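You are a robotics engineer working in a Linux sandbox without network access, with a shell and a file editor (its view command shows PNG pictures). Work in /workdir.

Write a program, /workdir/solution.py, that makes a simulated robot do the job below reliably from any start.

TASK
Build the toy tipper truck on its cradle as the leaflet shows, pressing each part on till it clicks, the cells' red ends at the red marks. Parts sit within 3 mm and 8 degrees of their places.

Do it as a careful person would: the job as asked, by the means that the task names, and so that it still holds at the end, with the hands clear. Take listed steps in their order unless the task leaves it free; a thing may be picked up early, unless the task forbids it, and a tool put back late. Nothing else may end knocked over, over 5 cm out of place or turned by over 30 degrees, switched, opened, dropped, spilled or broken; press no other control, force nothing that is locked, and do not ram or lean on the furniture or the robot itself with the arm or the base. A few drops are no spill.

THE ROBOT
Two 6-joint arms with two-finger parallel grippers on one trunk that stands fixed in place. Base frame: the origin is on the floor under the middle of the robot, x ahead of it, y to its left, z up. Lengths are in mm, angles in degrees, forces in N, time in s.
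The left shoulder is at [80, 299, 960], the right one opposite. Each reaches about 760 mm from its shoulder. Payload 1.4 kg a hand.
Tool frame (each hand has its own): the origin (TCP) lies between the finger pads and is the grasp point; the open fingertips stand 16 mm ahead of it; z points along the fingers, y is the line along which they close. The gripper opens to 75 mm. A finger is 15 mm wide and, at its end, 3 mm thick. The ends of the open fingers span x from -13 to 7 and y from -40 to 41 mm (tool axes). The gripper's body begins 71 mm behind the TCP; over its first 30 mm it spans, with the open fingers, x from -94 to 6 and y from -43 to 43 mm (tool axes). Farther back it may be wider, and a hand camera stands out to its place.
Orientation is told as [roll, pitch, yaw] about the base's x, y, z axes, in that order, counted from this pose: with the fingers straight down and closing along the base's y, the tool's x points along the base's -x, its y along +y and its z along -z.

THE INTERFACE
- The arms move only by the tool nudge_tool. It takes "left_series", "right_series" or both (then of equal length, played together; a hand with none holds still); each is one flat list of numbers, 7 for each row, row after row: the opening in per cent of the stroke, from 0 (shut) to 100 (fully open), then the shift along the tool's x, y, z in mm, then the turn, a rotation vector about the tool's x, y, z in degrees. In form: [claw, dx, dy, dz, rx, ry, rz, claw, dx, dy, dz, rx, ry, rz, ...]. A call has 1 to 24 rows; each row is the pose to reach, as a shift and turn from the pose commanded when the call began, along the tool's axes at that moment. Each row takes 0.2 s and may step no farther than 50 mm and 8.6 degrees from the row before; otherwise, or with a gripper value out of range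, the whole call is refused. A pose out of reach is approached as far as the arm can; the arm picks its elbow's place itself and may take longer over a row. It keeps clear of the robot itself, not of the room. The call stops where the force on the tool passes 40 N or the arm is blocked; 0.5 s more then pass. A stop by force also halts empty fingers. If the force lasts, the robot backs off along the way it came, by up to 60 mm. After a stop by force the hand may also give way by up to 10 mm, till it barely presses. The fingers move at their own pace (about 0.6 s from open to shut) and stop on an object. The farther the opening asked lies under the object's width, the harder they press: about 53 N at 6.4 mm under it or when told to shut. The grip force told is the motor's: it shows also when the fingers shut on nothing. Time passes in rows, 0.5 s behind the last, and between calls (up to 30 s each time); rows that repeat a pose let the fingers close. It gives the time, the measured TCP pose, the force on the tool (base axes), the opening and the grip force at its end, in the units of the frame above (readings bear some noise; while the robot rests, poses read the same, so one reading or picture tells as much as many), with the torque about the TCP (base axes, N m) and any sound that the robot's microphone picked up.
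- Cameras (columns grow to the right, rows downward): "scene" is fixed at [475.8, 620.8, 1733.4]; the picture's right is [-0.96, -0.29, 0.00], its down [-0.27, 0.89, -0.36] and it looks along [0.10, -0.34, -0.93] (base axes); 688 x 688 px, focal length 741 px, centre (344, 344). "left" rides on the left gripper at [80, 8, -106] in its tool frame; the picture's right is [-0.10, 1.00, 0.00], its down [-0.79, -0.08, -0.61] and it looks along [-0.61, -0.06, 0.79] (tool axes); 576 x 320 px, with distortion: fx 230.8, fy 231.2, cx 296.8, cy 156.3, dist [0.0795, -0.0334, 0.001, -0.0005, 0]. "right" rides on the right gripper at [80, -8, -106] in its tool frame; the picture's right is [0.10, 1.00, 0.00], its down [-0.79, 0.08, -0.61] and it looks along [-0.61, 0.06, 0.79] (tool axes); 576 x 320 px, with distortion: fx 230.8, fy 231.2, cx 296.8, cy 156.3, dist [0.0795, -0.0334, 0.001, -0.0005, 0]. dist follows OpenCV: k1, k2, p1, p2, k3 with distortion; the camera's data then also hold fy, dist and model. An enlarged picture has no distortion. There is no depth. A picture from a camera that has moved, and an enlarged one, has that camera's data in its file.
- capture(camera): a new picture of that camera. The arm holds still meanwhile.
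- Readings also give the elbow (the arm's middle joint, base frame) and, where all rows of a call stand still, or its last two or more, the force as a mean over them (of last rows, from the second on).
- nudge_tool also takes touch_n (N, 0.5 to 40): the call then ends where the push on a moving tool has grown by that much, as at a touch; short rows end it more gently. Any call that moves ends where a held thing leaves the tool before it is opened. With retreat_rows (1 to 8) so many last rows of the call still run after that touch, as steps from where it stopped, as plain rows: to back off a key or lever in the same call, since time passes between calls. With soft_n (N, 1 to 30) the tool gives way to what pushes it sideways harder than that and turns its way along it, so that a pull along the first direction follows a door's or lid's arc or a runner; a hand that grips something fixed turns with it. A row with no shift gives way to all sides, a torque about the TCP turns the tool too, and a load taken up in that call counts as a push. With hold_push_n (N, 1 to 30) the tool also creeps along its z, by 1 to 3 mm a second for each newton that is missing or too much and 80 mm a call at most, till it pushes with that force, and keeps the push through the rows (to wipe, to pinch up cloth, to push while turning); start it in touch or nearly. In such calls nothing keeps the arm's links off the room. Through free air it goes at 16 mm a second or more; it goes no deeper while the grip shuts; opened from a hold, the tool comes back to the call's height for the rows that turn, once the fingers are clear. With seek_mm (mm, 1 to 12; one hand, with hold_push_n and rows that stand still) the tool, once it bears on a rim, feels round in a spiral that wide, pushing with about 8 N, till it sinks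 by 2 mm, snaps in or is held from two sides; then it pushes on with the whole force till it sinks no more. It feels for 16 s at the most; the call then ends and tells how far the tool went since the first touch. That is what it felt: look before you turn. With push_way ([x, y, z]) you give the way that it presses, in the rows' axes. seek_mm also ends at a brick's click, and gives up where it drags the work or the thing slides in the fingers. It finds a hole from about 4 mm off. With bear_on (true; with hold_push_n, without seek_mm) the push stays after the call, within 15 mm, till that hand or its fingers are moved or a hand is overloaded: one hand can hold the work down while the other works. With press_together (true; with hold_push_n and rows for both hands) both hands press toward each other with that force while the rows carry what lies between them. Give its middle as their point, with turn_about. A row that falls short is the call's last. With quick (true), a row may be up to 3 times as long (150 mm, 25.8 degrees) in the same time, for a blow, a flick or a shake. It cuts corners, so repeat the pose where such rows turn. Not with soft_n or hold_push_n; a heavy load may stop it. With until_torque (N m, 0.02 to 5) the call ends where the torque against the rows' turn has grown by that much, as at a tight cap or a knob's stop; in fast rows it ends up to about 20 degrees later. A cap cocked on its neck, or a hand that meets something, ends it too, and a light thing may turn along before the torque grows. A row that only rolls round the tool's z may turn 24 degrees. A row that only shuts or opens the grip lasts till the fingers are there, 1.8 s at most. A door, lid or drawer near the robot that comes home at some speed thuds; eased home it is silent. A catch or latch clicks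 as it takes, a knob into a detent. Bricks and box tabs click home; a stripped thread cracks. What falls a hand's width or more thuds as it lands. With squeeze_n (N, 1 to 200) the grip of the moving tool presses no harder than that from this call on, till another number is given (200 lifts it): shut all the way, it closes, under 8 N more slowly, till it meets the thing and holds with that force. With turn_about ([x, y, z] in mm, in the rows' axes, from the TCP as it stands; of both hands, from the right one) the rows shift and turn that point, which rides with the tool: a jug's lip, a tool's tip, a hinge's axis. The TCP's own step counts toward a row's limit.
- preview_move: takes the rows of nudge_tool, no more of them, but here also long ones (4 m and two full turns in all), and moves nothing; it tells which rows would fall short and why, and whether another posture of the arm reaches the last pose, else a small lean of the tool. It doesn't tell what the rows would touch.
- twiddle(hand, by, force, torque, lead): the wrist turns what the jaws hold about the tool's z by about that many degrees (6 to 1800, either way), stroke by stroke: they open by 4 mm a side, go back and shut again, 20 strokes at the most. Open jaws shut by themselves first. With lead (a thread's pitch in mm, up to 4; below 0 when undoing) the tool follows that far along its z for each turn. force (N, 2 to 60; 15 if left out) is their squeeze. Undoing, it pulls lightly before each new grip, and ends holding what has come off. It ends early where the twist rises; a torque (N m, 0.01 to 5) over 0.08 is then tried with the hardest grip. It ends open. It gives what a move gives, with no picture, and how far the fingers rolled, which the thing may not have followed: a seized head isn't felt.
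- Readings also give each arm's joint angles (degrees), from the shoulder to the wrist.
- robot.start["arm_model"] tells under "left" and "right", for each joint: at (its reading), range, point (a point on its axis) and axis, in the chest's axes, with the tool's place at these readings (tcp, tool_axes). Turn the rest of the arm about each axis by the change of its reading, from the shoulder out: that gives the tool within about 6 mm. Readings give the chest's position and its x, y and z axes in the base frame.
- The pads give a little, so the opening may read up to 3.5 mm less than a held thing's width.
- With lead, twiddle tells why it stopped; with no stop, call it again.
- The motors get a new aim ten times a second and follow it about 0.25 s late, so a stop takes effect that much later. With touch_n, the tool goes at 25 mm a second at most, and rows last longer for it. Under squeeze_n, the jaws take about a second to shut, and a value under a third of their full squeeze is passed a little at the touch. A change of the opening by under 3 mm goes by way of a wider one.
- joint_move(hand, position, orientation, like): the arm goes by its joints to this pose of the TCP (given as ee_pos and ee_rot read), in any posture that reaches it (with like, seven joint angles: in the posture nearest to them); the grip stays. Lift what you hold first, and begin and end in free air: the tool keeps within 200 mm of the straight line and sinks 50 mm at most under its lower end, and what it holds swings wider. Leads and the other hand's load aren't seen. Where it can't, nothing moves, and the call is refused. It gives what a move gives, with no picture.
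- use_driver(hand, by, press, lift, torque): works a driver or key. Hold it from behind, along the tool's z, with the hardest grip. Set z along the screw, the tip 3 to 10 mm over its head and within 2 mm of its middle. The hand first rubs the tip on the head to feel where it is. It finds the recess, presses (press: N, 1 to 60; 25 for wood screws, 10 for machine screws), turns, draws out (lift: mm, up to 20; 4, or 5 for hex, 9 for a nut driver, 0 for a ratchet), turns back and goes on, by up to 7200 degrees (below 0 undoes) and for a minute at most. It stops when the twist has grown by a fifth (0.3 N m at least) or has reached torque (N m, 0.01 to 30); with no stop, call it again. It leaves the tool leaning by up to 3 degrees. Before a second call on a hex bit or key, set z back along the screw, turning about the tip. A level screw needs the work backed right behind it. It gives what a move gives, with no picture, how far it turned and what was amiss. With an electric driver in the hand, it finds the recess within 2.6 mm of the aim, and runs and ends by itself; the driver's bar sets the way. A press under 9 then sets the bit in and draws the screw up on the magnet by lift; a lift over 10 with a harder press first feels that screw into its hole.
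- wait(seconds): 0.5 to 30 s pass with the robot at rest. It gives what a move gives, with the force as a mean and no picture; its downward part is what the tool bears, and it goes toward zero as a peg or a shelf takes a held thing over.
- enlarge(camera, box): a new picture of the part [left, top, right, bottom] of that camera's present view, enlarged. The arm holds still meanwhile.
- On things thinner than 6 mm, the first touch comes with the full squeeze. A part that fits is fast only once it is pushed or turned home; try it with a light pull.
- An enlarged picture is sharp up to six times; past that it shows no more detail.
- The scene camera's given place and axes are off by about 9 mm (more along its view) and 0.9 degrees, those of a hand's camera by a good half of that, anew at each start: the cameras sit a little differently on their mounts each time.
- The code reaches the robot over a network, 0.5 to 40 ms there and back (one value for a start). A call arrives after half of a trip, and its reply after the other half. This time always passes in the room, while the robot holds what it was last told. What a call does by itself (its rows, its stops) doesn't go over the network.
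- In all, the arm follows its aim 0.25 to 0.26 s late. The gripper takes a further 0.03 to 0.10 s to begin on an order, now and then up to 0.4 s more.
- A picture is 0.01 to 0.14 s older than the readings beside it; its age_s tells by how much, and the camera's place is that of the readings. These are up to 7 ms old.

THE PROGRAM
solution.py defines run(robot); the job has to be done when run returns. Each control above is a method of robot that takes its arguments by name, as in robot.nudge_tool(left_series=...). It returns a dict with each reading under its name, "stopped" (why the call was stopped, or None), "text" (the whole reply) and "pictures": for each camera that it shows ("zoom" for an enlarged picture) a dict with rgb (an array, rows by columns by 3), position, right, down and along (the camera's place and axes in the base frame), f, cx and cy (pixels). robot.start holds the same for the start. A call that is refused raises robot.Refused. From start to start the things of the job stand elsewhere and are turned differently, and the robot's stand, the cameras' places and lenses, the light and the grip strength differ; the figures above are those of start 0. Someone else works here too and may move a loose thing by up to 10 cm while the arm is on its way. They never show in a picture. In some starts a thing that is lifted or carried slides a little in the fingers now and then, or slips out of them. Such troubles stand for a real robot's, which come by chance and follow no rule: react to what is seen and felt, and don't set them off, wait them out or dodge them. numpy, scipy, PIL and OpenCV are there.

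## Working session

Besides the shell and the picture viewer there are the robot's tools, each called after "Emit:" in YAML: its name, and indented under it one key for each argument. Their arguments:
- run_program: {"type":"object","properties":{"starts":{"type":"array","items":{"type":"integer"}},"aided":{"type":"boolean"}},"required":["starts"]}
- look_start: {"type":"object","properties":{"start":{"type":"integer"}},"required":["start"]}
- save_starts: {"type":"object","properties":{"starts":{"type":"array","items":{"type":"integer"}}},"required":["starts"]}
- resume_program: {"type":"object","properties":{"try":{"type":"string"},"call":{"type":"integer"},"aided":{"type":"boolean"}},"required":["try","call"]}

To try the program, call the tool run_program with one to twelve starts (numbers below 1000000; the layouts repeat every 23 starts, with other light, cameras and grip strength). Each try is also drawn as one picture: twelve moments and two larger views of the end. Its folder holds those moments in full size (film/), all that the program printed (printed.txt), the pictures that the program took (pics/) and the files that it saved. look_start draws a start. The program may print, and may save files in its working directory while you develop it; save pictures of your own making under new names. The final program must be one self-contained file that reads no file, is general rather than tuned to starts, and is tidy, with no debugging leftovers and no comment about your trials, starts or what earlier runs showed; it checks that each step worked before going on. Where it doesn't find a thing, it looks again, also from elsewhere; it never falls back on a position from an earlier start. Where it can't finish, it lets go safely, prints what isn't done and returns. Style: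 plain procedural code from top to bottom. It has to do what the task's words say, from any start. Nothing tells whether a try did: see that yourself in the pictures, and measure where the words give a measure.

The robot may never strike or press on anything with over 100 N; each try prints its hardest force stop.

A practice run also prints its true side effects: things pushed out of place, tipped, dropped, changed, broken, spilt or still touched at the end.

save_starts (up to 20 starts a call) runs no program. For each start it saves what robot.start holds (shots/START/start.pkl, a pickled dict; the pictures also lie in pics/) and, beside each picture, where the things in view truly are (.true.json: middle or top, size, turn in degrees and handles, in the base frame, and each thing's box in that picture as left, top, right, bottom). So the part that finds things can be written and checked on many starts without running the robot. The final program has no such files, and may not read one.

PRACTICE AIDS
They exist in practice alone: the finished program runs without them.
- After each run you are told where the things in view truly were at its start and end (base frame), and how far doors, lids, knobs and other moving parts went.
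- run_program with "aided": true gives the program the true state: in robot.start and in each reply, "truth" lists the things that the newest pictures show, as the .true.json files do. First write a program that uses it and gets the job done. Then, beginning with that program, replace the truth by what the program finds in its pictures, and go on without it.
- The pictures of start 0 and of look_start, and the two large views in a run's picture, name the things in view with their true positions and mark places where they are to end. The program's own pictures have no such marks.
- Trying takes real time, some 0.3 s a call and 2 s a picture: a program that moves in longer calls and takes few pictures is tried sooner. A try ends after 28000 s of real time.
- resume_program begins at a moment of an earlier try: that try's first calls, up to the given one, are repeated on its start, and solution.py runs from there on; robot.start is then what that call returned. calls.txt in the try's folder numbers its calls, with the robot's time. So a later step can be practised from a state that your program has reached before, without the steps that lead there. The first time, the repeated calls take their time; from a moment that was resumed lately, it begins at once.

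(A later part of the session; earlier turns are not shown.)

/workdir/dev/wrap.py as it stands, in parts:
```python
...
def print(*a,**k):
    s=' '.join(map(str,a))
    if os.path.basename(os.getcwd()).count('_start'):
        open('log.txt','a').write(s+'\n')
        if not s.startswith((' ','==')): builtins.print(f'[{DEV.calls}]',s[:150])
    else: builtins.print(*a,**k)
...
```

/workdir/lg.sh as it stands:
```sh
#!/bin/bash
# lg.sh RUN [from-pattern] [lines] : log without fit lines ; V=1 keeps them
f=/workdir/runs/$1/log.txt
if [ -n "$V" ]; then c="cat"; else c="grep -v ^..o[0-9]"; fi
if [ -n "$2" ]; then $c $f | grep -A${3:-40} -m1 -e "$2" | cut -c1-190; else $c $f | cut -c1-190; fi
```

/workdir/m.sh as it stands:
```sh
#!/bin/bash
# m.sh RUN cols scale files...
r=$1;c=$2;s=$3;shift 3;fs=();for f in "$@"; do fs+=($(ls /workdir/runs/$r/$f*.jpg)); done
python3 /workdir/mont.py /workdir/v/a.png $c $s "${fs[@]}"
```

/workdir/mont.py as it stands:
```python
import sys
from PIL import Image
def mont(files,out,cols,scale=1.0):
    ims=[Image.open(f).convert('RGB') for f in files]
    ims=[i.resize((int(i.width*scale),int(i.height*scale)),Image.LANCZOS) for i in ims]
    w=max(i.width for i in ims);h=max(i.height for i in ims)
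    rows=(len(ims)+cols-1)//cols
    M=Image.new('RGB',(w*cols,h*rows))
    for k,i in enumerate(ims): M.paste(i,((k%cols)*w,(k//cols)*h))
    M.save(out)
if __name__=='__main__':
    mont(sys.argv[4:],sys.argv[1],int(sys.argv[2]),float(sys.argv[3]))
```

```bash
cd /workdir; ls runs | tail -5; V=1 ./lg.sh 038_start4 | grep -v "^ spot" | head -75 | cut -c1-170
```

```text
037_start7
038_start31
038_start4
038_start48
038_start6
  o001 find_cradle share 0.48 n 848 d [-1.3  1.6  6.8  0.   0.   0. ] 0.9s
  o002 calibrate_eye share 0.55 n 1579 d [ 5.  -0.6 -6.2  0.4 -0.  -0. ] 2.2s
  o003 locate_hand share 0.46 n 362 d [ -5.2  14.4 -18.6  -3.8  -3.1  -0.9] 1.4s
  o004 locate_hand share 0.48 n 517 d [-6.1  7.5  2.2 -0.5 -0.3  0.1] 0.7s
  o005 locate_hand share 0.49 n 546 d [-0.1  2.9 -0.5  0.   0.1 -0.3] 0.5s
  o006 locate_hand share 0.49 n 525 d [ 0.8 -1.3 -0.6 -0.8 -0.2  0.1] 0.5s
== CK ready call 39 clock 92.7 real 218
 choose_grip[43] chassis at [ 12.7 -79.8  17. ] h -1 up [0. 0. 1.]: N [50. -0.  8.] az 180 tilt 50 lie None 
  o007 locate share 0.44 n 1256 d [ 3.   1.1  2.1 -0.1 -0.2  0.2] 1.5s
  o008 locate share 0.32 n 808 d [ 1.3 -0.6  1.3 -0.2  0.3 -0. ] 1.6s
 grasp[53] True width 52.8 in hand [ 0.3  0.  -0.6 -0.  -0.3  0. ] q [ 25.3  46.5  98.3  18.2 135.3  57.9] 26s
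  o009 locate share 0.41 n 987 d [-0.7 -0.  -0.1  0.1 -0.3 -0.1] 1.0s
  o010 locate share 0.42 n 999 d [-0.8 -0.  -0.1  0.1 -0.2 -0.2] 1.5s
  o011 locate_hand share 0.50 n 353 d [ 2.5 -0.8  0.8  0.2 -0.  -0. ] 0.7s
  o012 locate share 0.36 n 835 d [-0.2 -0.   0.   0.   0.   0.1] 0.8s
  o013 locate share 0.37 n 835 d [-0.4 -0.   0.   0.   0.1  0.1] 1.4s
  o014 locate_hand share 0.50 n 245 d [ 0.1 -0.2  0.2 -0.   0.   0. ] 0.4s
  o015 locate share 0.35 n 783 d [ 0.  0.  0. -0.  0. -0.] 0.6s
  o016 locate share 0.35 n 783 d [ 0.   0.   0.1 -0.   0.  -0. ] 1.4s
  o017 locate_hand share 0.48 n 221 d [ 1.3  0.5 -0.7 -0.1 -0.  -0.2] 0.2s
  o018 locate share 0.39 n 862 d [0.  0.  0.1 0.1 0.  0. ] 0.8s
  o019 locate share 0.39 n 862 d [0.  0.  0.1 0.1 0.  0. ] 1.3s
  o020 locate_hand share 0.55 n 243 d [ 1.1  0.6  0.4  0.  -0.  -0.1] 0.4s
 offer[69] 14 calls aside [0. 0. 0.] miss [ 0.   0.9 -0.1 -0.1 -0.1 -0.5] q [ 27.6  58.1  61.6  46.4 136.7  62.9] 56s
 go_in[70] off [-0.6 -0.6  2.3] 
 press[71] F [ 0.   0.  -3.3] off [-0.9 -1.9 -1.  -0.1  0.6  0.3] read [-0.4  0.1  6. ] 
 press[72] F [ 0.   0.  -6.6] off [ 0.5 -1.5 -0.5 -0.1  0.5  0.2] read [-0.6  0.1  8. ] 
 press_home[72] clicked False read [-0.6  0.1  8. ] 
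  o021 locate share 0.32 n 544 d [ 0.1  0.  -0.  -0.  -0.1 -0. ] 0.6s
  o022 locate share 0.32 n 544 d [ 0.2  0.  -0.  -0.  -0.1 -0. ] 1.2s
  o023 how_far_out share 0.63 n 193 d [ 1.5 -0.7 -1.1 -0.4 -0.3 -0.2] 0.5s
 how_far_out[73] 2.0 
  o024 locate_hand share 0.75 n 45 d [-0.8 -0.7  0.1 -0.1  0.1  0.1] 0.5s
  o025 locate share 0.44 n 1227 d [-0.  -0.6  0.  -0.2 -0.3  0.2] 1.5s
 review[79] lost False off [-0.  -0.6  0.  -0.2 -0.3  0.2] 
  TRUE chassis [-0.4 -1.6 40.   0. ] 0 [('chassis', '[0. 0. 0. 0.]', 0)]
== CK chassis1 call 80 clock 164.2 real 349
 choose_grip[84] axle at [  80.8 -211.9    7. ] h 82 up [0. 0. 1.]: N [-6.   0.   8.5] az -0 tilt 32 lie None 
  o026 locate share 0.50 n 284 d [-3.4 -1.   2.1  0.3  0.1 -0.2] 1.0s
  o027 locate share 0.52 n 292 d [ 1.  -3.4  2.3 -0.1 -0.3  0.5] 0.9s
  o028 locate share 0.51 n 270 d [0.2 2.9 1.2 0.2 0.2 0.6] 0.6s
  o029 locate share 0.50 n 276 d [0.1 0.2 1.1 0.  0.  0. ] 1.1s
 grasp[102] True width 28.8 in hand [-2.3  0.  -2.3  0.  -0.1  0. ] q [ -3.3  26.7 128.5  11.3  63.3 -52.1] 42s
  o030 locate share 0.65 n 313 d [ 0.  -0.  -0.  -0.4  0.2  0. ] 0.4s
  o031 locate share 0.66 n 313 d [ 0.  -0.1 -0.  -0.7  0.3  0.3] 0.8s
  o032 locate_hand share 0.39 n 1042 d [-3.4  0.8  0.1  0.2  0.1  0.2] 0.8s
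  o033 locate_hand share 0.40 n 1039 d [-3.6  1.  -0.2  0.1  0.1  0.2] 0.9s
  o034 locate_truck share 0.40 n 871 d [ 0.1  0.   0.   0.  -0.  -0. ] 0.5s
  o035 locate share 0.42 n 250 d [ 0.1  0.  -0.   0.  -0.4 -0. ] 0.5s
  o036 locate share 0.54 n 250 d [ 0.7  0.  -1.1 -0.1  7.2  0.1] 1.0s
  o037 locate_hand share 0.46 n 1366 d [-0.2 -0.  -0.5 -0.1 -0.1 -0. ] 0.7s
  o038 locate_truck share 0.46 n 1230 d [ 0.   0.1 -0.   0.  -0.  -0. ] 0.6s
axle: the axle lies badly in the fingers
  o039 locate share 0.63 n 311 d [ 0.   0.  -0.1  0.3 -0.1  0. ] 0.5s
  o040 locate share 0.66 n 313 d [ 0.5  0.9  0.9 -6.5  4.   0.1] 0.9s
 go_in[119] off [-0.5 -0.6  0.7] 
 press[120] F [ 0.  0. -2.] off [-0.6 -0.6  0.7 -0.3 -0.1  0.2] read [-0.8 -0.5  6.3] 
 set_down[123] (0, 0) tool N [  72.9 -218.7   49.5] az 60 tilt 25 28s
 choose_grip[123] axle at [  78.7 -213.2    7. ] h 60 up [0. 0. 1.]: N [-6.   0.   8.5] az -0 tilt 36 lie None 
  o041 locate share 0.47 n 294 d [-4.6 -4.5  3.2 -0.2  0.   1.1] 0.8s
  o042 locate share 0.54 n 281 d [ 3.2  2.5  0.7  0.1 -0.3  0.7] 0.8s
  o043 locate share 0.55 n 289 d [ 0.2  0.4  0.4 -0.  -0.1 -0.1] 0.9s
 grasp[136] True width 28.6 in hand [-1.   0.  -1.3  0.   0.1  0. ] q [ -7.   31.7 119.2  28.4  53.7 -79.5] 21s
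  o044 locate share 0.62 n 319 d [ 0.1  0.1  0.1 -0.1 -0.   0.1] 0.4s
  o045 locate share 0.62 n 320 d [ 0.2  0.2  0.1 -0.2  0.1  0.4] 0.7s
  o046 locate_hand share 0.43 n 1025 d [ 1.8  0.1  0.1 -0.1 -0.  -0.1] 1.0s
  o047 locate_truck share 0.41 n 842 d [ 0.1 -0.   0.   0.  -0.  -0. ] 0.6s
  o048 locate share 0.43 n 248 d [-0.   0.   0.1  0.2 -0.4  0. ] 0.5s
  o049 locate share 0.55 n 261 d [ 3.8  0.3  1.7 -0.  -1.1  0.2] 0.8s
  o050 locate_hand share 0.49 n 1283 d [ 0. -0. -0.  0. -0.  0.] 0.6s
  o051 locate_truck share 0.47 n 1120 d [ 0.1  0.   0.   0.  -0.  -0. ] 0.4s
  o052 locate share 0.51 n 249 d [-0. -0. -0.  0.  0.  0.] 0.4s
  o053 locate share 0.52 n 247 d [-0.2 -0.  -0.1  0.   0.1  0. ] 0.7s
  o054 locate_hand share 0.46 n 1302 d [-0.1 -0.7  0.  -0.1  0.   0.1] 0.6s
  o055 locate_truck share 0.46 n 1115 d [-0.1 -0.  -0.  -0.   0.   0. ] 0.5s
```

```bash
cd /workdir; V=1 ./lg.sh 038_start6 "CK chassis" 42 | cut -c1-170; python3 /tmp/wh.py 038 | cut -c1-200; grep -h -e squeeze_on -e review runs/038*/log.txt | cut -c1-170
```

```text
== CK chassis1 call 77 clock 153.0 real 325
 choose_grip[81] axle at [  25.5 -170.7    7. ] h 82 up [0. 0. 1.]: N [-6.   0.   8.5] az -0 tilt 28 lie None 
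  o023 locate share 0.54 n 287 d [ 1.3 -1.8  1.2 -0.2  0.   0.3] 0.8s
  o024 locate share 0.51 n 286 d [ 0.3  0.1  0.8  0.1 -0.   0.1] 0.9s
 grasp[91] True width 28.7 in hand [ 0.7  0.  -0.5  0.  -0.   0. ] q [ -3.1  35.9 109.2  20.7  65.3 -52.7] 19s
  o025 locate share 0.64 n 328 d [-0.   0.1  0.2 -0.4 -0.4  0.3] 0.5s
  o026 locate share 0.65 n 328 d [-0.  -0.   0.2 -0.8 -0.3  0.4] 0.9s
  o027 locate_hand share 0.37 n 962 d [-0.4  0.2 -0.  -0.   0.  -0.1] 0.6s
  o028 locate_hand share 0.37 n 957 d [-0.5  0.3 -0.1 -0.1 -0.  -0.1] 0.7s
  o029 locate_truck share 0.37 n 751 d [-0.   0.1 -0.   0.  -0.  -0. ] 0.6s
  o030 locate share 0.45 n 268 d [ 0.2  0.   0.   0.  -0.1 -0.1] 0.4s
  o031 locate share 0.55 n 268 d [ 1.7  0.  -0.6  0.1  7.7 -0.4] 0.7s
  o032 locate_hand share 0.50 n 1399 d [-0.2  0.  -0.2  0.  -0.   0. ] 0.7s
  o033 locate_truck share 0.48 n 1205 d [-0.  0. -0.  0. -0. -0.] 0.6s
  o034 locate share 0.51 n 256 d [-0.  -0.1 -0.   0.1 -0.   0. ] 0.5s
  o035 locate share 0.50 n 256 d [-0.1 -0.1 -0.1  0.2 -0.  -0.2] 0.7s
  o036 locate_hand share 0.23 n 1566 d [-2.9  0.6  1.9  0.2  0.1  0.3] 1.4s
  o037 locate_hand share 0.47 n 1552 d [-3.4  5.4  1.6  0.2  0.1 -0.9] 0.8s
  o038 locate_truck share 0.48 n 1354 d [ 0.1 -0.4  0.   0.  -0.  -0.1] 0.6s
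axle: the axle lies badly in the fingers
  o039 locate share 0.63 n 332 d [-0.1  0.2 -0.2  0.   0.2 -0. ] 0.5s
  o040 locate share 0.73 n 327 d [-0.2  0.3 -1.   3.   2.7 -0.2] 0.7s
 go_in[115] off [-0.7  0.1  3.2] 
 press[116] F [ 0.  0. -2.] off [-0.9 -0.2  3.1 -0.3  0.   0.1] read [-0.1 -0.2  8.4] 
 set_down[119] (0, 0) tool N [  28.9 -175.3   55.1] az 132 tilt 17 25s
 choose_grip[119] axle at [  27.2 -172.4    7. ] h 132 up [0. 0. 1.]: N [-6.   0.   8.5] az -0 tilt 28 lie None 
  o041 locate share 0.49 n 277 d [-3.4  1.1  5.  -0.3 -0.3 -0.2] 0.8s
  o042 locate share 0.52 n 284 d [ 1.4  0.4  3.7 -0.1  0.2  0.4] 0.9s
 grasp[128] True width 28.9 in hand [-0.6  0.  -0.1  0.  -0.3  0. ] q [  2.   31.4 119.4   4.   87.7  -2.5] 14s
  o043 locate share 0.61 n 318 d [ 0.   0.   0.3 -0.7 -0.4 -0. ] 0.5s
  o044 locate share 0.64 n 333 d [ 1.9 -1.8  1.8 -1.1 -0.9 -0.5] 0.8s
  o045 locate_hand share 0.34 n 952 d [ 2.  -2.3 -0.5 -0.5 -0.2  0.1] 0.8s
  o046 locate_hand share 0.35 n 954 d [ 2.2 -2.4 -0.4 -0.4 -0.1  0.1] 0.8s
  o047 locate_truck share 0.36 n 754 d [-0. -0.  0. -0.  0.  0.] 0.4s
  o048 locate share 0.47 n 248 d [ 0.1 -0.  -0.  -0.1 -0.1  0. ] 0.4s
  o049 locate share 0.53 n 243 d [ 0.8 -0.  -1.2 -0.2  7.6  0.1] 0.6s
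  o050 locate_hand share 0.44 n 1356 d [ 0.3 -0.1  0.2  0.   0.1 -0. ] 0.6s
  o051 locate_truck share 0.43 n 1203 d [-0.  0. -0.  0. -0. -0.] 0.4s
  o052 locate share 0.42 n 231 d [-0.   0.   0.1  0.  -0.1 -0. ] 0.5s
  o053 locate share 0.52 n 230 d [ 1.2  0.  -1.   0.1  8.1 -0.2] 0.8s
  o054 locate_hand share 0.42 n 1416 d [ 0.5 -0.2 -0.7 -0.   0.   0. ] 0.7s
  o055 locate_truck share 0.42 n 1266 d [-0.1 -0.  -0.  -0.   0.   0. ] 0.5s
axle: the axle lies badly in the fingers
nearF 38/31 t32 e101 in(-0.1 -0. -0.5) F3(0.9 7.2 0.8|4) OUT 0.8
farR  38/31 t44 e52 in(-0.7 1.1 0.4) F3(-1.5 -2.6 0.5|2) OUT 6.6
farR  38/31 t44 e51 in(-0.6 -1.2 0.4) F3(-1.2 -6.7 -0.1|4) OUT 0.7
nearR 38/31 t32 e71 in(0.3 0.5 0.2) F3(0.6 7.3 0.9|2) OUT 1.9
nearR 38/31 t32 e66 in(-0.2 0.5 -0.4) F3(-0.8 -3.3 0.6|4) OUT 5.0
nearF 38/48 t32 e99 in(-0. -1. -0.8) F3(-0.2 7.5 2.2|2) OUT 1.0
farR  38/48 t46 e52 in(-0.7 -0.3 0.2) F3(-1.5 -3.6 0.6|4) OUT 4.1
nearR 38/48 t32 e67 in(-0.3 -1.2 -1.) F3(-0.1 1.7 0.2|5) OUT 8.0
nearR 38/48 t32 e66 in(1.9 -2.6 -2.2) F3(1.5 1.7 -0.9|3) OUT 8.6
nearR 38/48 t32 e66 in(1. -1.5 -1.9) F3(1.2 -0.6 -1.4|4) OUT 10.3
nearR 38/48 t32 e65 in(0.1 -2.1 -1.8) F3(0.8 -0.4 -1.8|4) OUT 10.2
nearR 38/48 t32 e66 in(-0.7 -0.9 -0.6) F3(-1. 0.8 0.5|2) OUT 7.7
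nearR 38/48 t32 e66 in(-0.2 -1.9 -0.8) F3(0.7 2.6 0.4|4) OUT 7.7
nearR 38/48 t32 e68 in(-0.1 -1.4 -1.8) F3(0.5 -0. -1.5|7) OUT 10.5 in(0.3 -1. 1.6) F0(-0.1 -1.3 1.3|1)
nearR 38/48 t32 e65 in(0.7 -0.5 -0.2) F3(0.8 0.4 -0.|7) OUT 7.8
nearR 38/48 t32 e64 in(0.1 -1. -0.2) F3(0.4 7.1 2.7|1) OUT 1.8
farF  38/48 t32 e60 in(0.5 2.2 2.2) F3(-0.2 -6.1 2.3|4) OUT 3.7
 review[76] lost False off [ 0.  -0.5  0.4 -0.6 -0.3 -0.1] 
 review[117] lost False off [ 1.  -0.2  2.1 -0.3  1.2  0.2] 
 review[223] lost False off [ 0.4 -1.7 -0.8  1.7 -0.  -0.3] 9s
 squeeze_on[236] 13 calls clicked True N [ 66.  -16.9  93.7] az -180 tilt 28 q [ 22.6  47.8  65.   53.  115.   69.1] 31s
 review[300] lost False off [-0.6  0.3  0.1 -0.7 -0.  -0.2] 10s
 squeeze_on[314] 14 calls clicked True N [-58.4  15.2  96.3] az -180 tilt 52 q [ 18.5  58.7  53.6  35.2 133.8  54.6] 46s
 review[348] lost False off [ 0.3 -1.3 -0.4  1.2  0.   0.9] 11s
 squeeze_on[361] 13 calls clicked True N [-63.9 -17.3  94.2] az 179 tilt 40 q [ 13.   56.   53.7  42.8 121.8  53.3] 46s
 review[409] lost False off [ 0.   2.9 -0.4 -1.2  0.   0.6] 
 squeeze_on[420] 11 calls clicked True N [65.3 16.6 94. ] az 179 tilt 28 q [ 23.9  57.6  46.8  61.2 114.8  68.8] 38s
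 review[79] lost False off [-0.  -0.6  0.  -0.2 -0.3  0.2] 
 review[74] lost False off [ 0.4 -0.4  0.3 -0.4 -0.2 -0. ] 
 review[227] lost False off [-0.1 -1.4 -0.7  1.9 -0.  -0. ] 
 squeeze_on[241] 14 calls clicked True N [ 65.7 -18.4  92.4] az -180 tilt 28 q [ 21.9  50.5  60.5  56.9 114.2  63.8] 33s
 review[281] lost False off [ 0.2  3.9 -0.5 -5.1 -0.   0.3] 12s
 squeeze_on[293] 12 calls clicked True N [-63.2  16.6  91.2] az -179 tilt 51 q [ 17.   59.9  52.7  34.5 130.9  51. ] 44s
 review[444] lost False off [ 0.7 -1.6 -0.6  2.5 -0.   0.1] 9s
 review[487] lost False off [ 0.4  2.8  0.1 -1.2  0.   0.7] 
 squeeze_on[500] 13 calls clicked True N [67.7 12.6 80.9] az 179 tilt 28 q [ 23.5  62.8  39.6  67.2 114.3  64.3] 37s
 review[76] lost False off [ 0.2 -0.2 -0.3 -0.7 -0.3  0.1] 
```

```bash
cd /workdir; ./m.sh 038_start6 2 1 o025 o030 o031 o034 o039 o040 o048 o049
```

```text
(no output)
```

View /workdir/v/a.png

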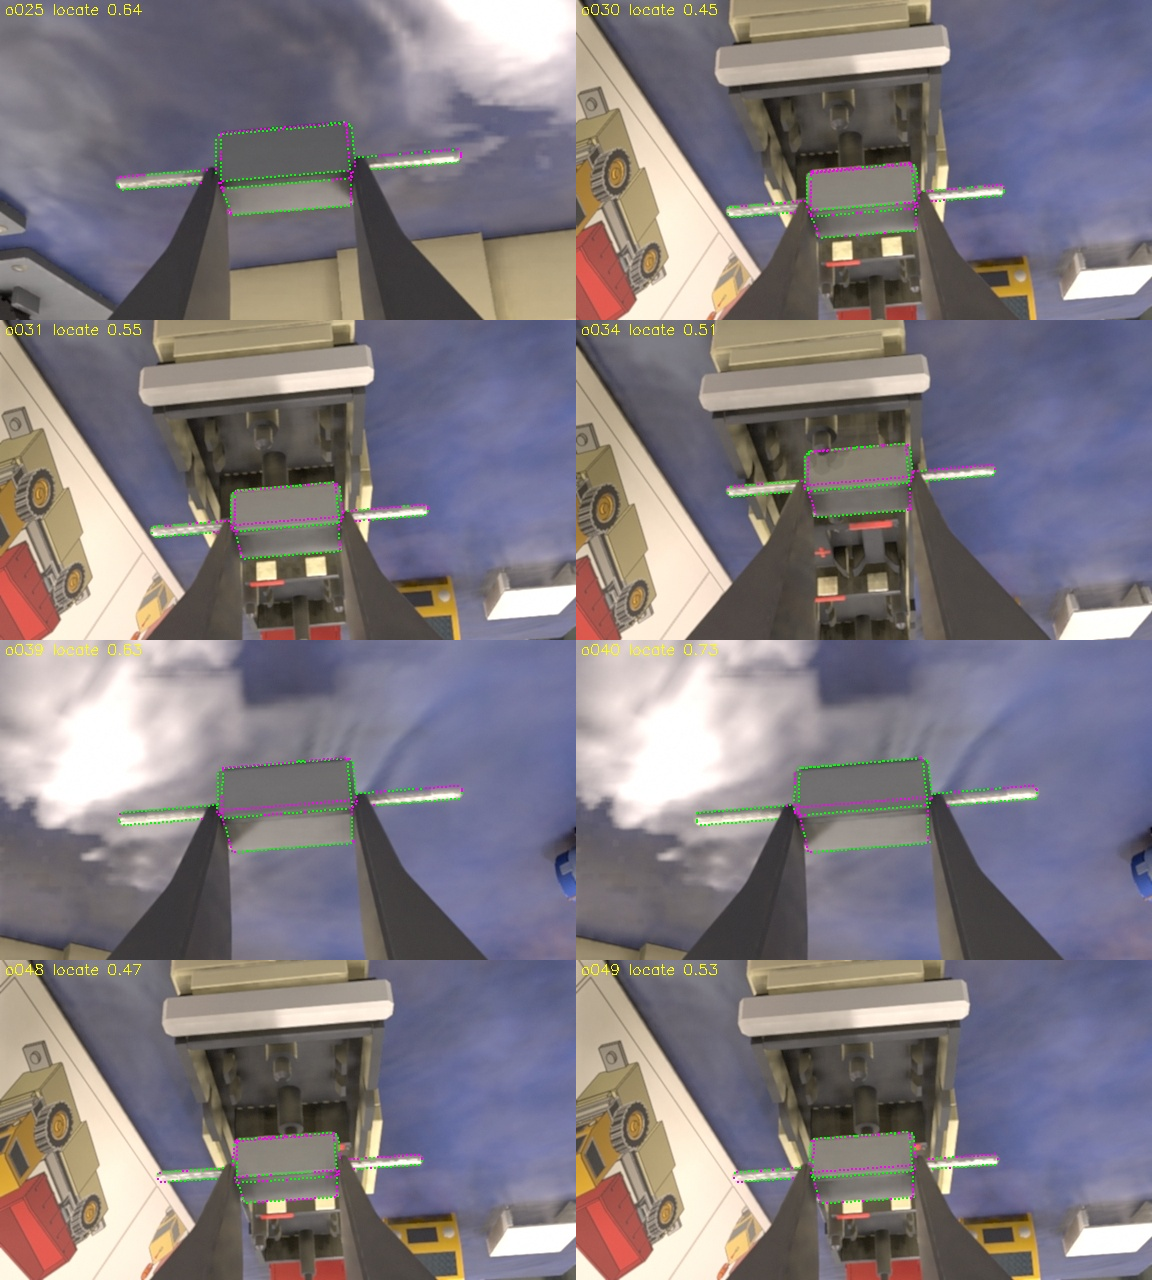

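```bash
cd /workdir; cat > /tmp/slid.py <<'E'
import re,glob,sys,collections
import numpy as np
R=collections.defaultdict(list);N=collections.Counter()
for f in sorted(sum([glob.glob(f'/workdir/runs/{p}*/log.txt') for p in sys.argv[1:]],[])):
    run=f.split('/')[-2];cur=None;held=False;prev=None
    for l in open(f):
        m=re.match(r' choose_grip\[\d+\] (\w+)',l)
        if m: cur=m.group(1);held=False
        if l.startswith(' grasp') and 'True' in l: held=True
        if l.startswith((' press_home',' set_down','== CK')): held=False
        if l.startswith(' how_far_out'): held=float(l.split()[1])>3
        m=re.match(r'  o(\d+) locate share ([-\d.]+) n (\d+) d \[(.*?)\]',l)
        if m and held:
            x=(int(m.group(1)),float(m.group(2)),int(m.group(3)),np.array(m.group(4).split(),float))
            if prev and prev[0]==x[0]-1:
                N[cur]+=1
                if x[1]>prev[1]+.075: R[cur].append(f"{run[1:3]}/{run[9:]}#{x[0]} {prev[1]:.2f}>{x[1]:.2f} {np.linalg.norm(x[3][:3]):.1f}mm {np.linalg.norm(x[3][3:]):.0f}d")
                prev=None
            else: prev=x
for k in N: print(k,len(R[k]),'of',N[k],'; '.join(R[k])[:1500])
E
python3 /tmp/slid.py 034 035 038
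```

```text
chassis 0 of 53 
axle 19 of 102 34/1#33 0.45>0.62 2.0mm 8d; 34/51#30 0.44>0.56 2.4mm 8d; 35/10#30 0.49>0.59 1.6mm 8d; 35/11#33 0.49>0.64 2.1mm 8d; 35/2#30 0.48>0.58 1.8mm 8d; 35/8#35 0.49>0.67 2.0mm 8d; 38/31#30 0.49>0.67 1.9mm 8d; 38/4#36 0.42>0.54 1.3mm 7d; 38/4#49 0.43>0.55 4.2mm 1d; 38/48#31 0.47>0.57 2.7mm 8d; 38/6#31 0.45>0.55 1.8mm 8d; 38/6#40 0.63>0.73 1.1mm 4d; 38/6#53 0.42>0.52 1.6mm 8d; 38/6#70 0.43>0.53 2.4mm 8d; 38/6#74 0.62>0.71 1.2mm 4d; 38/6#83 0.50>0.59 2.7mm 8d; 38/6#96 0.47>0.57 2.7mm 8d; 38/6#113 0.40>0.48 1.8mm 8d; 38/6#121 0.58>0.66 1.9mm 8d
gearbox 5 of 82 34/25#143 0.25>0.34 3.4mm 22d; 34/25#145 0.26>0.36 1.7mm 6d; 34/49#56 0.19>0.33 4.9mm 11d; 34/49#68 0.39>0.54 3.3mm 7d; 38/48#54 0.32>0.47 6.1mm 4d
cell 13 of 76 34/1#94 0.65>0.74 3.4mm 1d; 34/49#107 0.42>0.65 5.1mm 1d; 34/49#129 0.58>0.82 0.9mm 3d; 35/10#74 0.65>0.76 2.3mm 1d; 35/11#93 0.66>0.74 2.0mm 1d; 35/2#74 0.62>0.75 2.1mm 1d; 35/2#91 0.61>0.70 2.2mm 0d; 35/6#143 0.60>0.74 2.7mm 1d; 35/7#64 0.67>0.79 2.2mm 0d; 35/7#85 0.53>0.61 1.7mm 1d; 35/7#89 0.57>0.67 2.5mm 0d; 35/8#81 0.70>0.78 1.8mm 1d; 35/8#95 0.67>0.80 1.5mm 2d
cover 0 of 32 
wheel 16 of 254 34/1#133 0.43>0.62 3.5mm 1d; 35/6#261 0.00>0.65 0.1mm 0d; 35/6#295 0.00>0.62 0.7mm 0d; 35/6#308 0.15>0.25 0.7mm 3d; 35/6#312 0.48>0.58 0.5mm 2d; 35/6#319 0.38>0.54 0.2mm 2d; 35/6#339 0.50>0.60 3.0mm 4d; 35/6#350 0.00>0.57 0.5mm 0d; 35/7#230 0.18>0.31 3.9mm 4d; 35/8#198 0.61>0.71 1.5mm 4d; 35/8#211 0.00>0.27 3.6mm 5d; 35/8#222 0.00>0.22 2.9mm 2d; 35/8#246 0.62>0.71 0.2mm 0d; 35/8#254 0.68>0.77 1.6mm 6d; 38/31#115 0.55>0.65 0.2mm 0d; 38/48#109 0.45>0.57 0.5mm 2d
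cab 4 of 27 35/71#93 0.24>0.36 2.4mm 3d; 35/71#97 0.28>0.37 0.2mm 7d; 35/71#102 0.20>0.32 8.1mm 8d; 35/71#106 0.24>0.74 14.2mm 11d
bed 8 of 43 34/1#255 0.06>0.45 7.9mm 8d; 34/1#259 0.40>0.54 6.3mm 5d; 34/1#267 0.32>0.65 3.9mm 6d; 34/25#55 0.56>0.65 4.8mm 1d; 35/2#226 0.60>0.69 5.0mm 0d; 35/8#279 0.63>0.80 4.8mm 3d; 38/31#212 0.47>0.67 5.9mm 2d; 38/48#311 0.43>0.62 2.2mm 2d
beacon 5 of 28 34/1#280 0.79>0.88 1.4mm 1d; 34/25#82 0.67>0.76 0.9mm 2d; 34/25#96 0.35>0.53 1.0mm 10d; 35/10#266 0.64>0.90 1.1mm 1d; 35/71#121 0.72>0.81 1.1mm 2d
```

```bash
cd /workdir; wc -l src/*.py; cat src/0_head.py src/5_look.py
```

```text
   73 src/0_head.py
   99 src/1_shapes.py
  197 src/2_parts.py
  267 src/3_see.py
  195 src/4_arm.py
  148 src/5_look.py
  261 src/6_plan.py
  276 src/7_survey.py
  384 src/8_job.py
   64 src/9_run.py
 1964 total
"""Builds the toy tipper truck on its cradle with the left arm.

Lengths are in mm and angles in degrees. Places are told in the cradle's frame: the origin lies on the
table under the cradle's middle, x points to the truck's front, y to the leaflet and z up.
"""
import re
from contextlib import suppress
from itertools import product
from types import SimpleNamespace

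import cv2
import numpy as np
from scipy.spatial import ConvexHull, cKDTree
from scipy.spatial.transform import Rotation

# ---------------------------------------------------------------- poses (4 x 4 matrices)


def shift(x=0.0, y=0.0, z=0.0):
    pose = np.eye(4)
    pose[:3, 3] = x, y, z
    return pose


def turn(x=0.0, y=0.0, z=0.0):
    pose = np.eye(4)
    pose[:3, :3] = Rotation.from_euler("xyz", [x, y, z], degrees=True).as_matrix()
    return pose


def from_axes(origin, *axes):
    pose = shift(*origin)
    pose[:3, :3] = Rotation.from_matrix(np.transpose(axes)).as_matrix()
    return pose


def from_six(six):
    """Pose from a shift and a rotation vector."""
    pose = shift(*six[:3])
    pose[:3, :3] = cv2.Rodrigues(np.radians(np.array(six[3:], float)))[0]
    return pose


def to_six(pose):
    return np.concatenate([pose[..., :3, 3], Rotation.from_matrix(pose[..., :3, :3]).as_rotvec(degrees=True)], -1)


def inv(pose):
    return np.linalg.inv(pose)


def apply(pose, points):
    places = pose[:3, 3] if pose.ndim == 2 else pose[:, None, :3, 3]
    return np.asarray(points, float) @ np.swapaxes(pose[..., :3, :3], -1, -2) + places


def gap(goal, pose):
    """The shift and the turn that take a pose to a goal, along the axes that both are told in."""
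    return np.concatenate([(goal - pose)[..., :3, 3], to_six(goal @ inv(pose))[..., 3:]], -1)


def heading(pose):
    return np.degrees(np.arctan2(pose[1, 0], pose[0, 0]))


def wrap(angle, period=360):
    return (angle + period / 2) % period - period / 2


def length(vector):
    return np.linalg.norm(vector, axis=-1)


# ---------------------------------------------------------------- looking

BODY = box(-94, 8, -65, 65, -120, -60)


def joined(things):
    return shape([apply(thing.pose, solid) for thing in things for solid in KINDS[thing.name].form.solids])


def middle_of(thing):
    return apply(thing.pose, KINDS[thing.name].middle)


def truck(job):
    return [thing for thing in job.things if thing.fitted]


def hand_shape(width):
    return shape(finger_solids(width) + carriage_solids(width) + [BODY])


def look(job, points, camera="left"):
    """An enlarged picture that takes in these points, and what hides things in it."""
    lens, tool = job.robot.start["pictures"][camera], tool_pose(job)
    pose, least = (tool @ job.eye, 0.3) if camera == "left" else (job.scene, 0.2)
    size = np.array(lens["rgb"].shape[1::-1])
    local = apply(inv(pose), points)
    pixels = ([lens["cx"], lens["cy"]] + 1.03 * lens["f"] * local[:, :2] / local[:, 2:].clip(20)).clip(0, size)
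    half = size * np.clip(((np.ptp(pixels, axis=0) + 30) / size).max(), least, 1) / 2
    middle = ((pixels.min(0) + pixels.max(0)) / 2).clip(half, size - half)
    frame = np.r_[middle - half, middle + half].round().astype(int).tolist()
    reply = job.robot.enlarge(camera=camera, box=frame)
    listen(job, reply)
    view = make_view(reply["pictures"]["zoom"], job.balance[camera])
    view.pose = pose
    if job.held:
        job.held.pose = tool @ job.in_hand
    view.hand = (hand_shape(job.width), tool)
    return block(job, view, [])


def block(job, view, leave_out):
    """The view with the hand and all things but these as what may hide something."""
    view.blockers = [view.hand] + [(KINDS[thing.name].form, thing.pose) for thing in others(job, *leave_out)]
    return view


def others(job, *things):
    return [thing for thing in job.things if not thing.lost and all(thing is not t for t in things)]


def calibrate_eye(job):
    """Find how the camera sits on the hand from how the fingers show in it."""
    sights = []
    for opening in (STROKE, 45, 22):
        jaws(job, opening)
        view = look(job, apply(tool_pose(job), box(-10, 10, -opening / 2 - 8, opening / 2 + 8, -25, 22)))
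        view.pose, view.blockers = job.eye, []
        sights.append((shape(finger_solids(job.width)), view))
    result = fit(sights, np.eye(4), (7, 5, 7, 0.4, 0.4, 0.4))
    if result.share > 0.3:
        job.eye = inv(result.pose) @ job.eye
    return result.share > 0.3


def first_doubt(job):
    """The covariance of the arm's errors before any look. Those of the joints turn the hand by some degrees,
    but leave the fingertips nearly in place."""
    spread = np.diag([1.2, 2.2, 2.2, 2.8, 2, 3, 15, 15, 18, 0.3, 0.3, 1.2, 2, 2, 2, 0.5, 0.5, 0.5])
    spread[6:9, :6] = -job.base[:3, :3] @ forward(job.arm, job.joints)[1][:3] @ spread[:6, :6]
    return spread @ spread.T


def locate_hand(job, view):
    """Correct the arm's errors by how the cradle and the truck show in a view (a Kalman step).
    Where they don't show well within the expected spread, a wider one is tried."""
    tool = tool_pose(job)
    job.doubt += np.diag(np.r_[np.full(6, 0.1), np.zeros(12)] ** 2)
    rates = np.transpose([gap(tool, tool_pose(job, errors=job.errors + 0.01 * e)) / 0.01 for e in np.eye(18)])
    spread = np.linalg.cholesky(rates @ job.doubt @ rates.T)
    sights, pivot = [(joined(truck(job)), block(job, view, truck(job)))], shift(*tool[:3, 3])
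    result, scale = fit(sights, np.eye(4), spread, pivot), 1
    if result.share < 0.42:
        wider = fit(sights, np.eye(4), 3 * spread, pivot)
        result, scale = (wider, 3) if wider.share > max(result.share + 0.08, 0.3) else (result, 1)
    if result.share < 0.22:
        return False
    gain = job.doubt @ rates.T @ inv(spread).T
    job.errors = job.errors + scale * gain @ result.state
    job.doubt -= gain @ (np.eye(6) - scale ** 2 * inv(result.information)) @ gain.T
    view.pose, view.hand = tool_pose(job) @ job.eye, (view.hand[0], tool_pose(job))
    if job.held:
        job.held.pose[:] = tool_pose(job) @ job.in_hand
    return True


def corners(things, margin=0):
    """The corners of boxes round things."""
    return np.vstack([apply(t.pose, box(*np.c_[KINDS[t.name].low - margin, KINDS[t.name].high + margin].ravel()))
                      for t in things])


def locate_truck(job, view):
    """Correct the arm's errors, and follow the truck through the play that it has in the cradle."""
    if not locate_hand(job, view):
        raise Trouble("the truck doesn't show as it should")
    parts = truck(job)[1:]
    if parts:
        result = fit([(joined(parts), block(job, view, parts))], np.eye(4), (0.5, 0.5, 0, 0, 0, 0.3), parts[0].pose)
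        for part in parts:
            part.pose[:] = result.pose @ part.pose


def locate(job, view, thing, spread, pivot=None):
    return fit([(KINDS[thing.name].form, block(job, view, [thing]))], thing.pose, spread, pivot)


def locate_held(job, view):
    """Find how the held thing lies between the fingers, unless the truck hides it. It may have slid or turned."""
    if len(visible_edges(KINDS[job.held.name].form, job.held.pose, block(job, view, [job.held]))[0]) < 35:
        return
    pads = tool_pose(job) @ shift(z=8)
    askew = 10 if job.held.name == "beacon" else 1.5
    kept, slid = (locate(job, view, job.held, spread, pads)
                  for spread in ((0.6, 0.4, 0.6, 0.5, 0.8, 0.5), (4, 0.8, 4, askew, 9, askew)))
    result = slid if slid.share > kept.share + 0.08 else kept
    if result.share < 0.22:
        result = locate(job, view, job.held, (8, 1, 8, askew, 20, askew), pads)
    if result.share < 0.22:
        raise Trouble(f"the {job.held.name} doesn't show in the fingers")
    job.held.pose[:] = result.pose
    job.in_hand = inv(tool_pose(job)) @ result.pose


def right_way_round(view, pose):
    """A wheel's pose, turned round if need be: its hole is darker than the face round it, its hub is lighter.
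    One that hangs level at the height of the rods sits on a rod, with its hole inward."""
    if abs(pose[2, 3] - 50) < 8 and abs(pose[2, 1]) < 0.3:
        return pose if pose[1, 1] * pose[1, 3] < 0 else pose @ turn(z=180)
    side = np.sign(apply(inv(pose), view.pose[:3, 3])[1])
    if not len(in_sight(view, apply(pose, [(0, 8 * side, 0)]), view.blockers)):
        return pose
    rings = (round_bar(1, (0, 0), *((8 * side, r) for r in radii)) for radii in ((0, 0.6, 1.2), (5, 7, 9, 10.5)))
    middle, face = (np.percentile(view.rgb[cells_of(view, project(view, apply(pose, ring)))][:, :2].mean(1), 15)
                    for ring in rings)
    return pose if (middle < 0.95 * face) == (side > 0) else pose @ turn(z=180)
```

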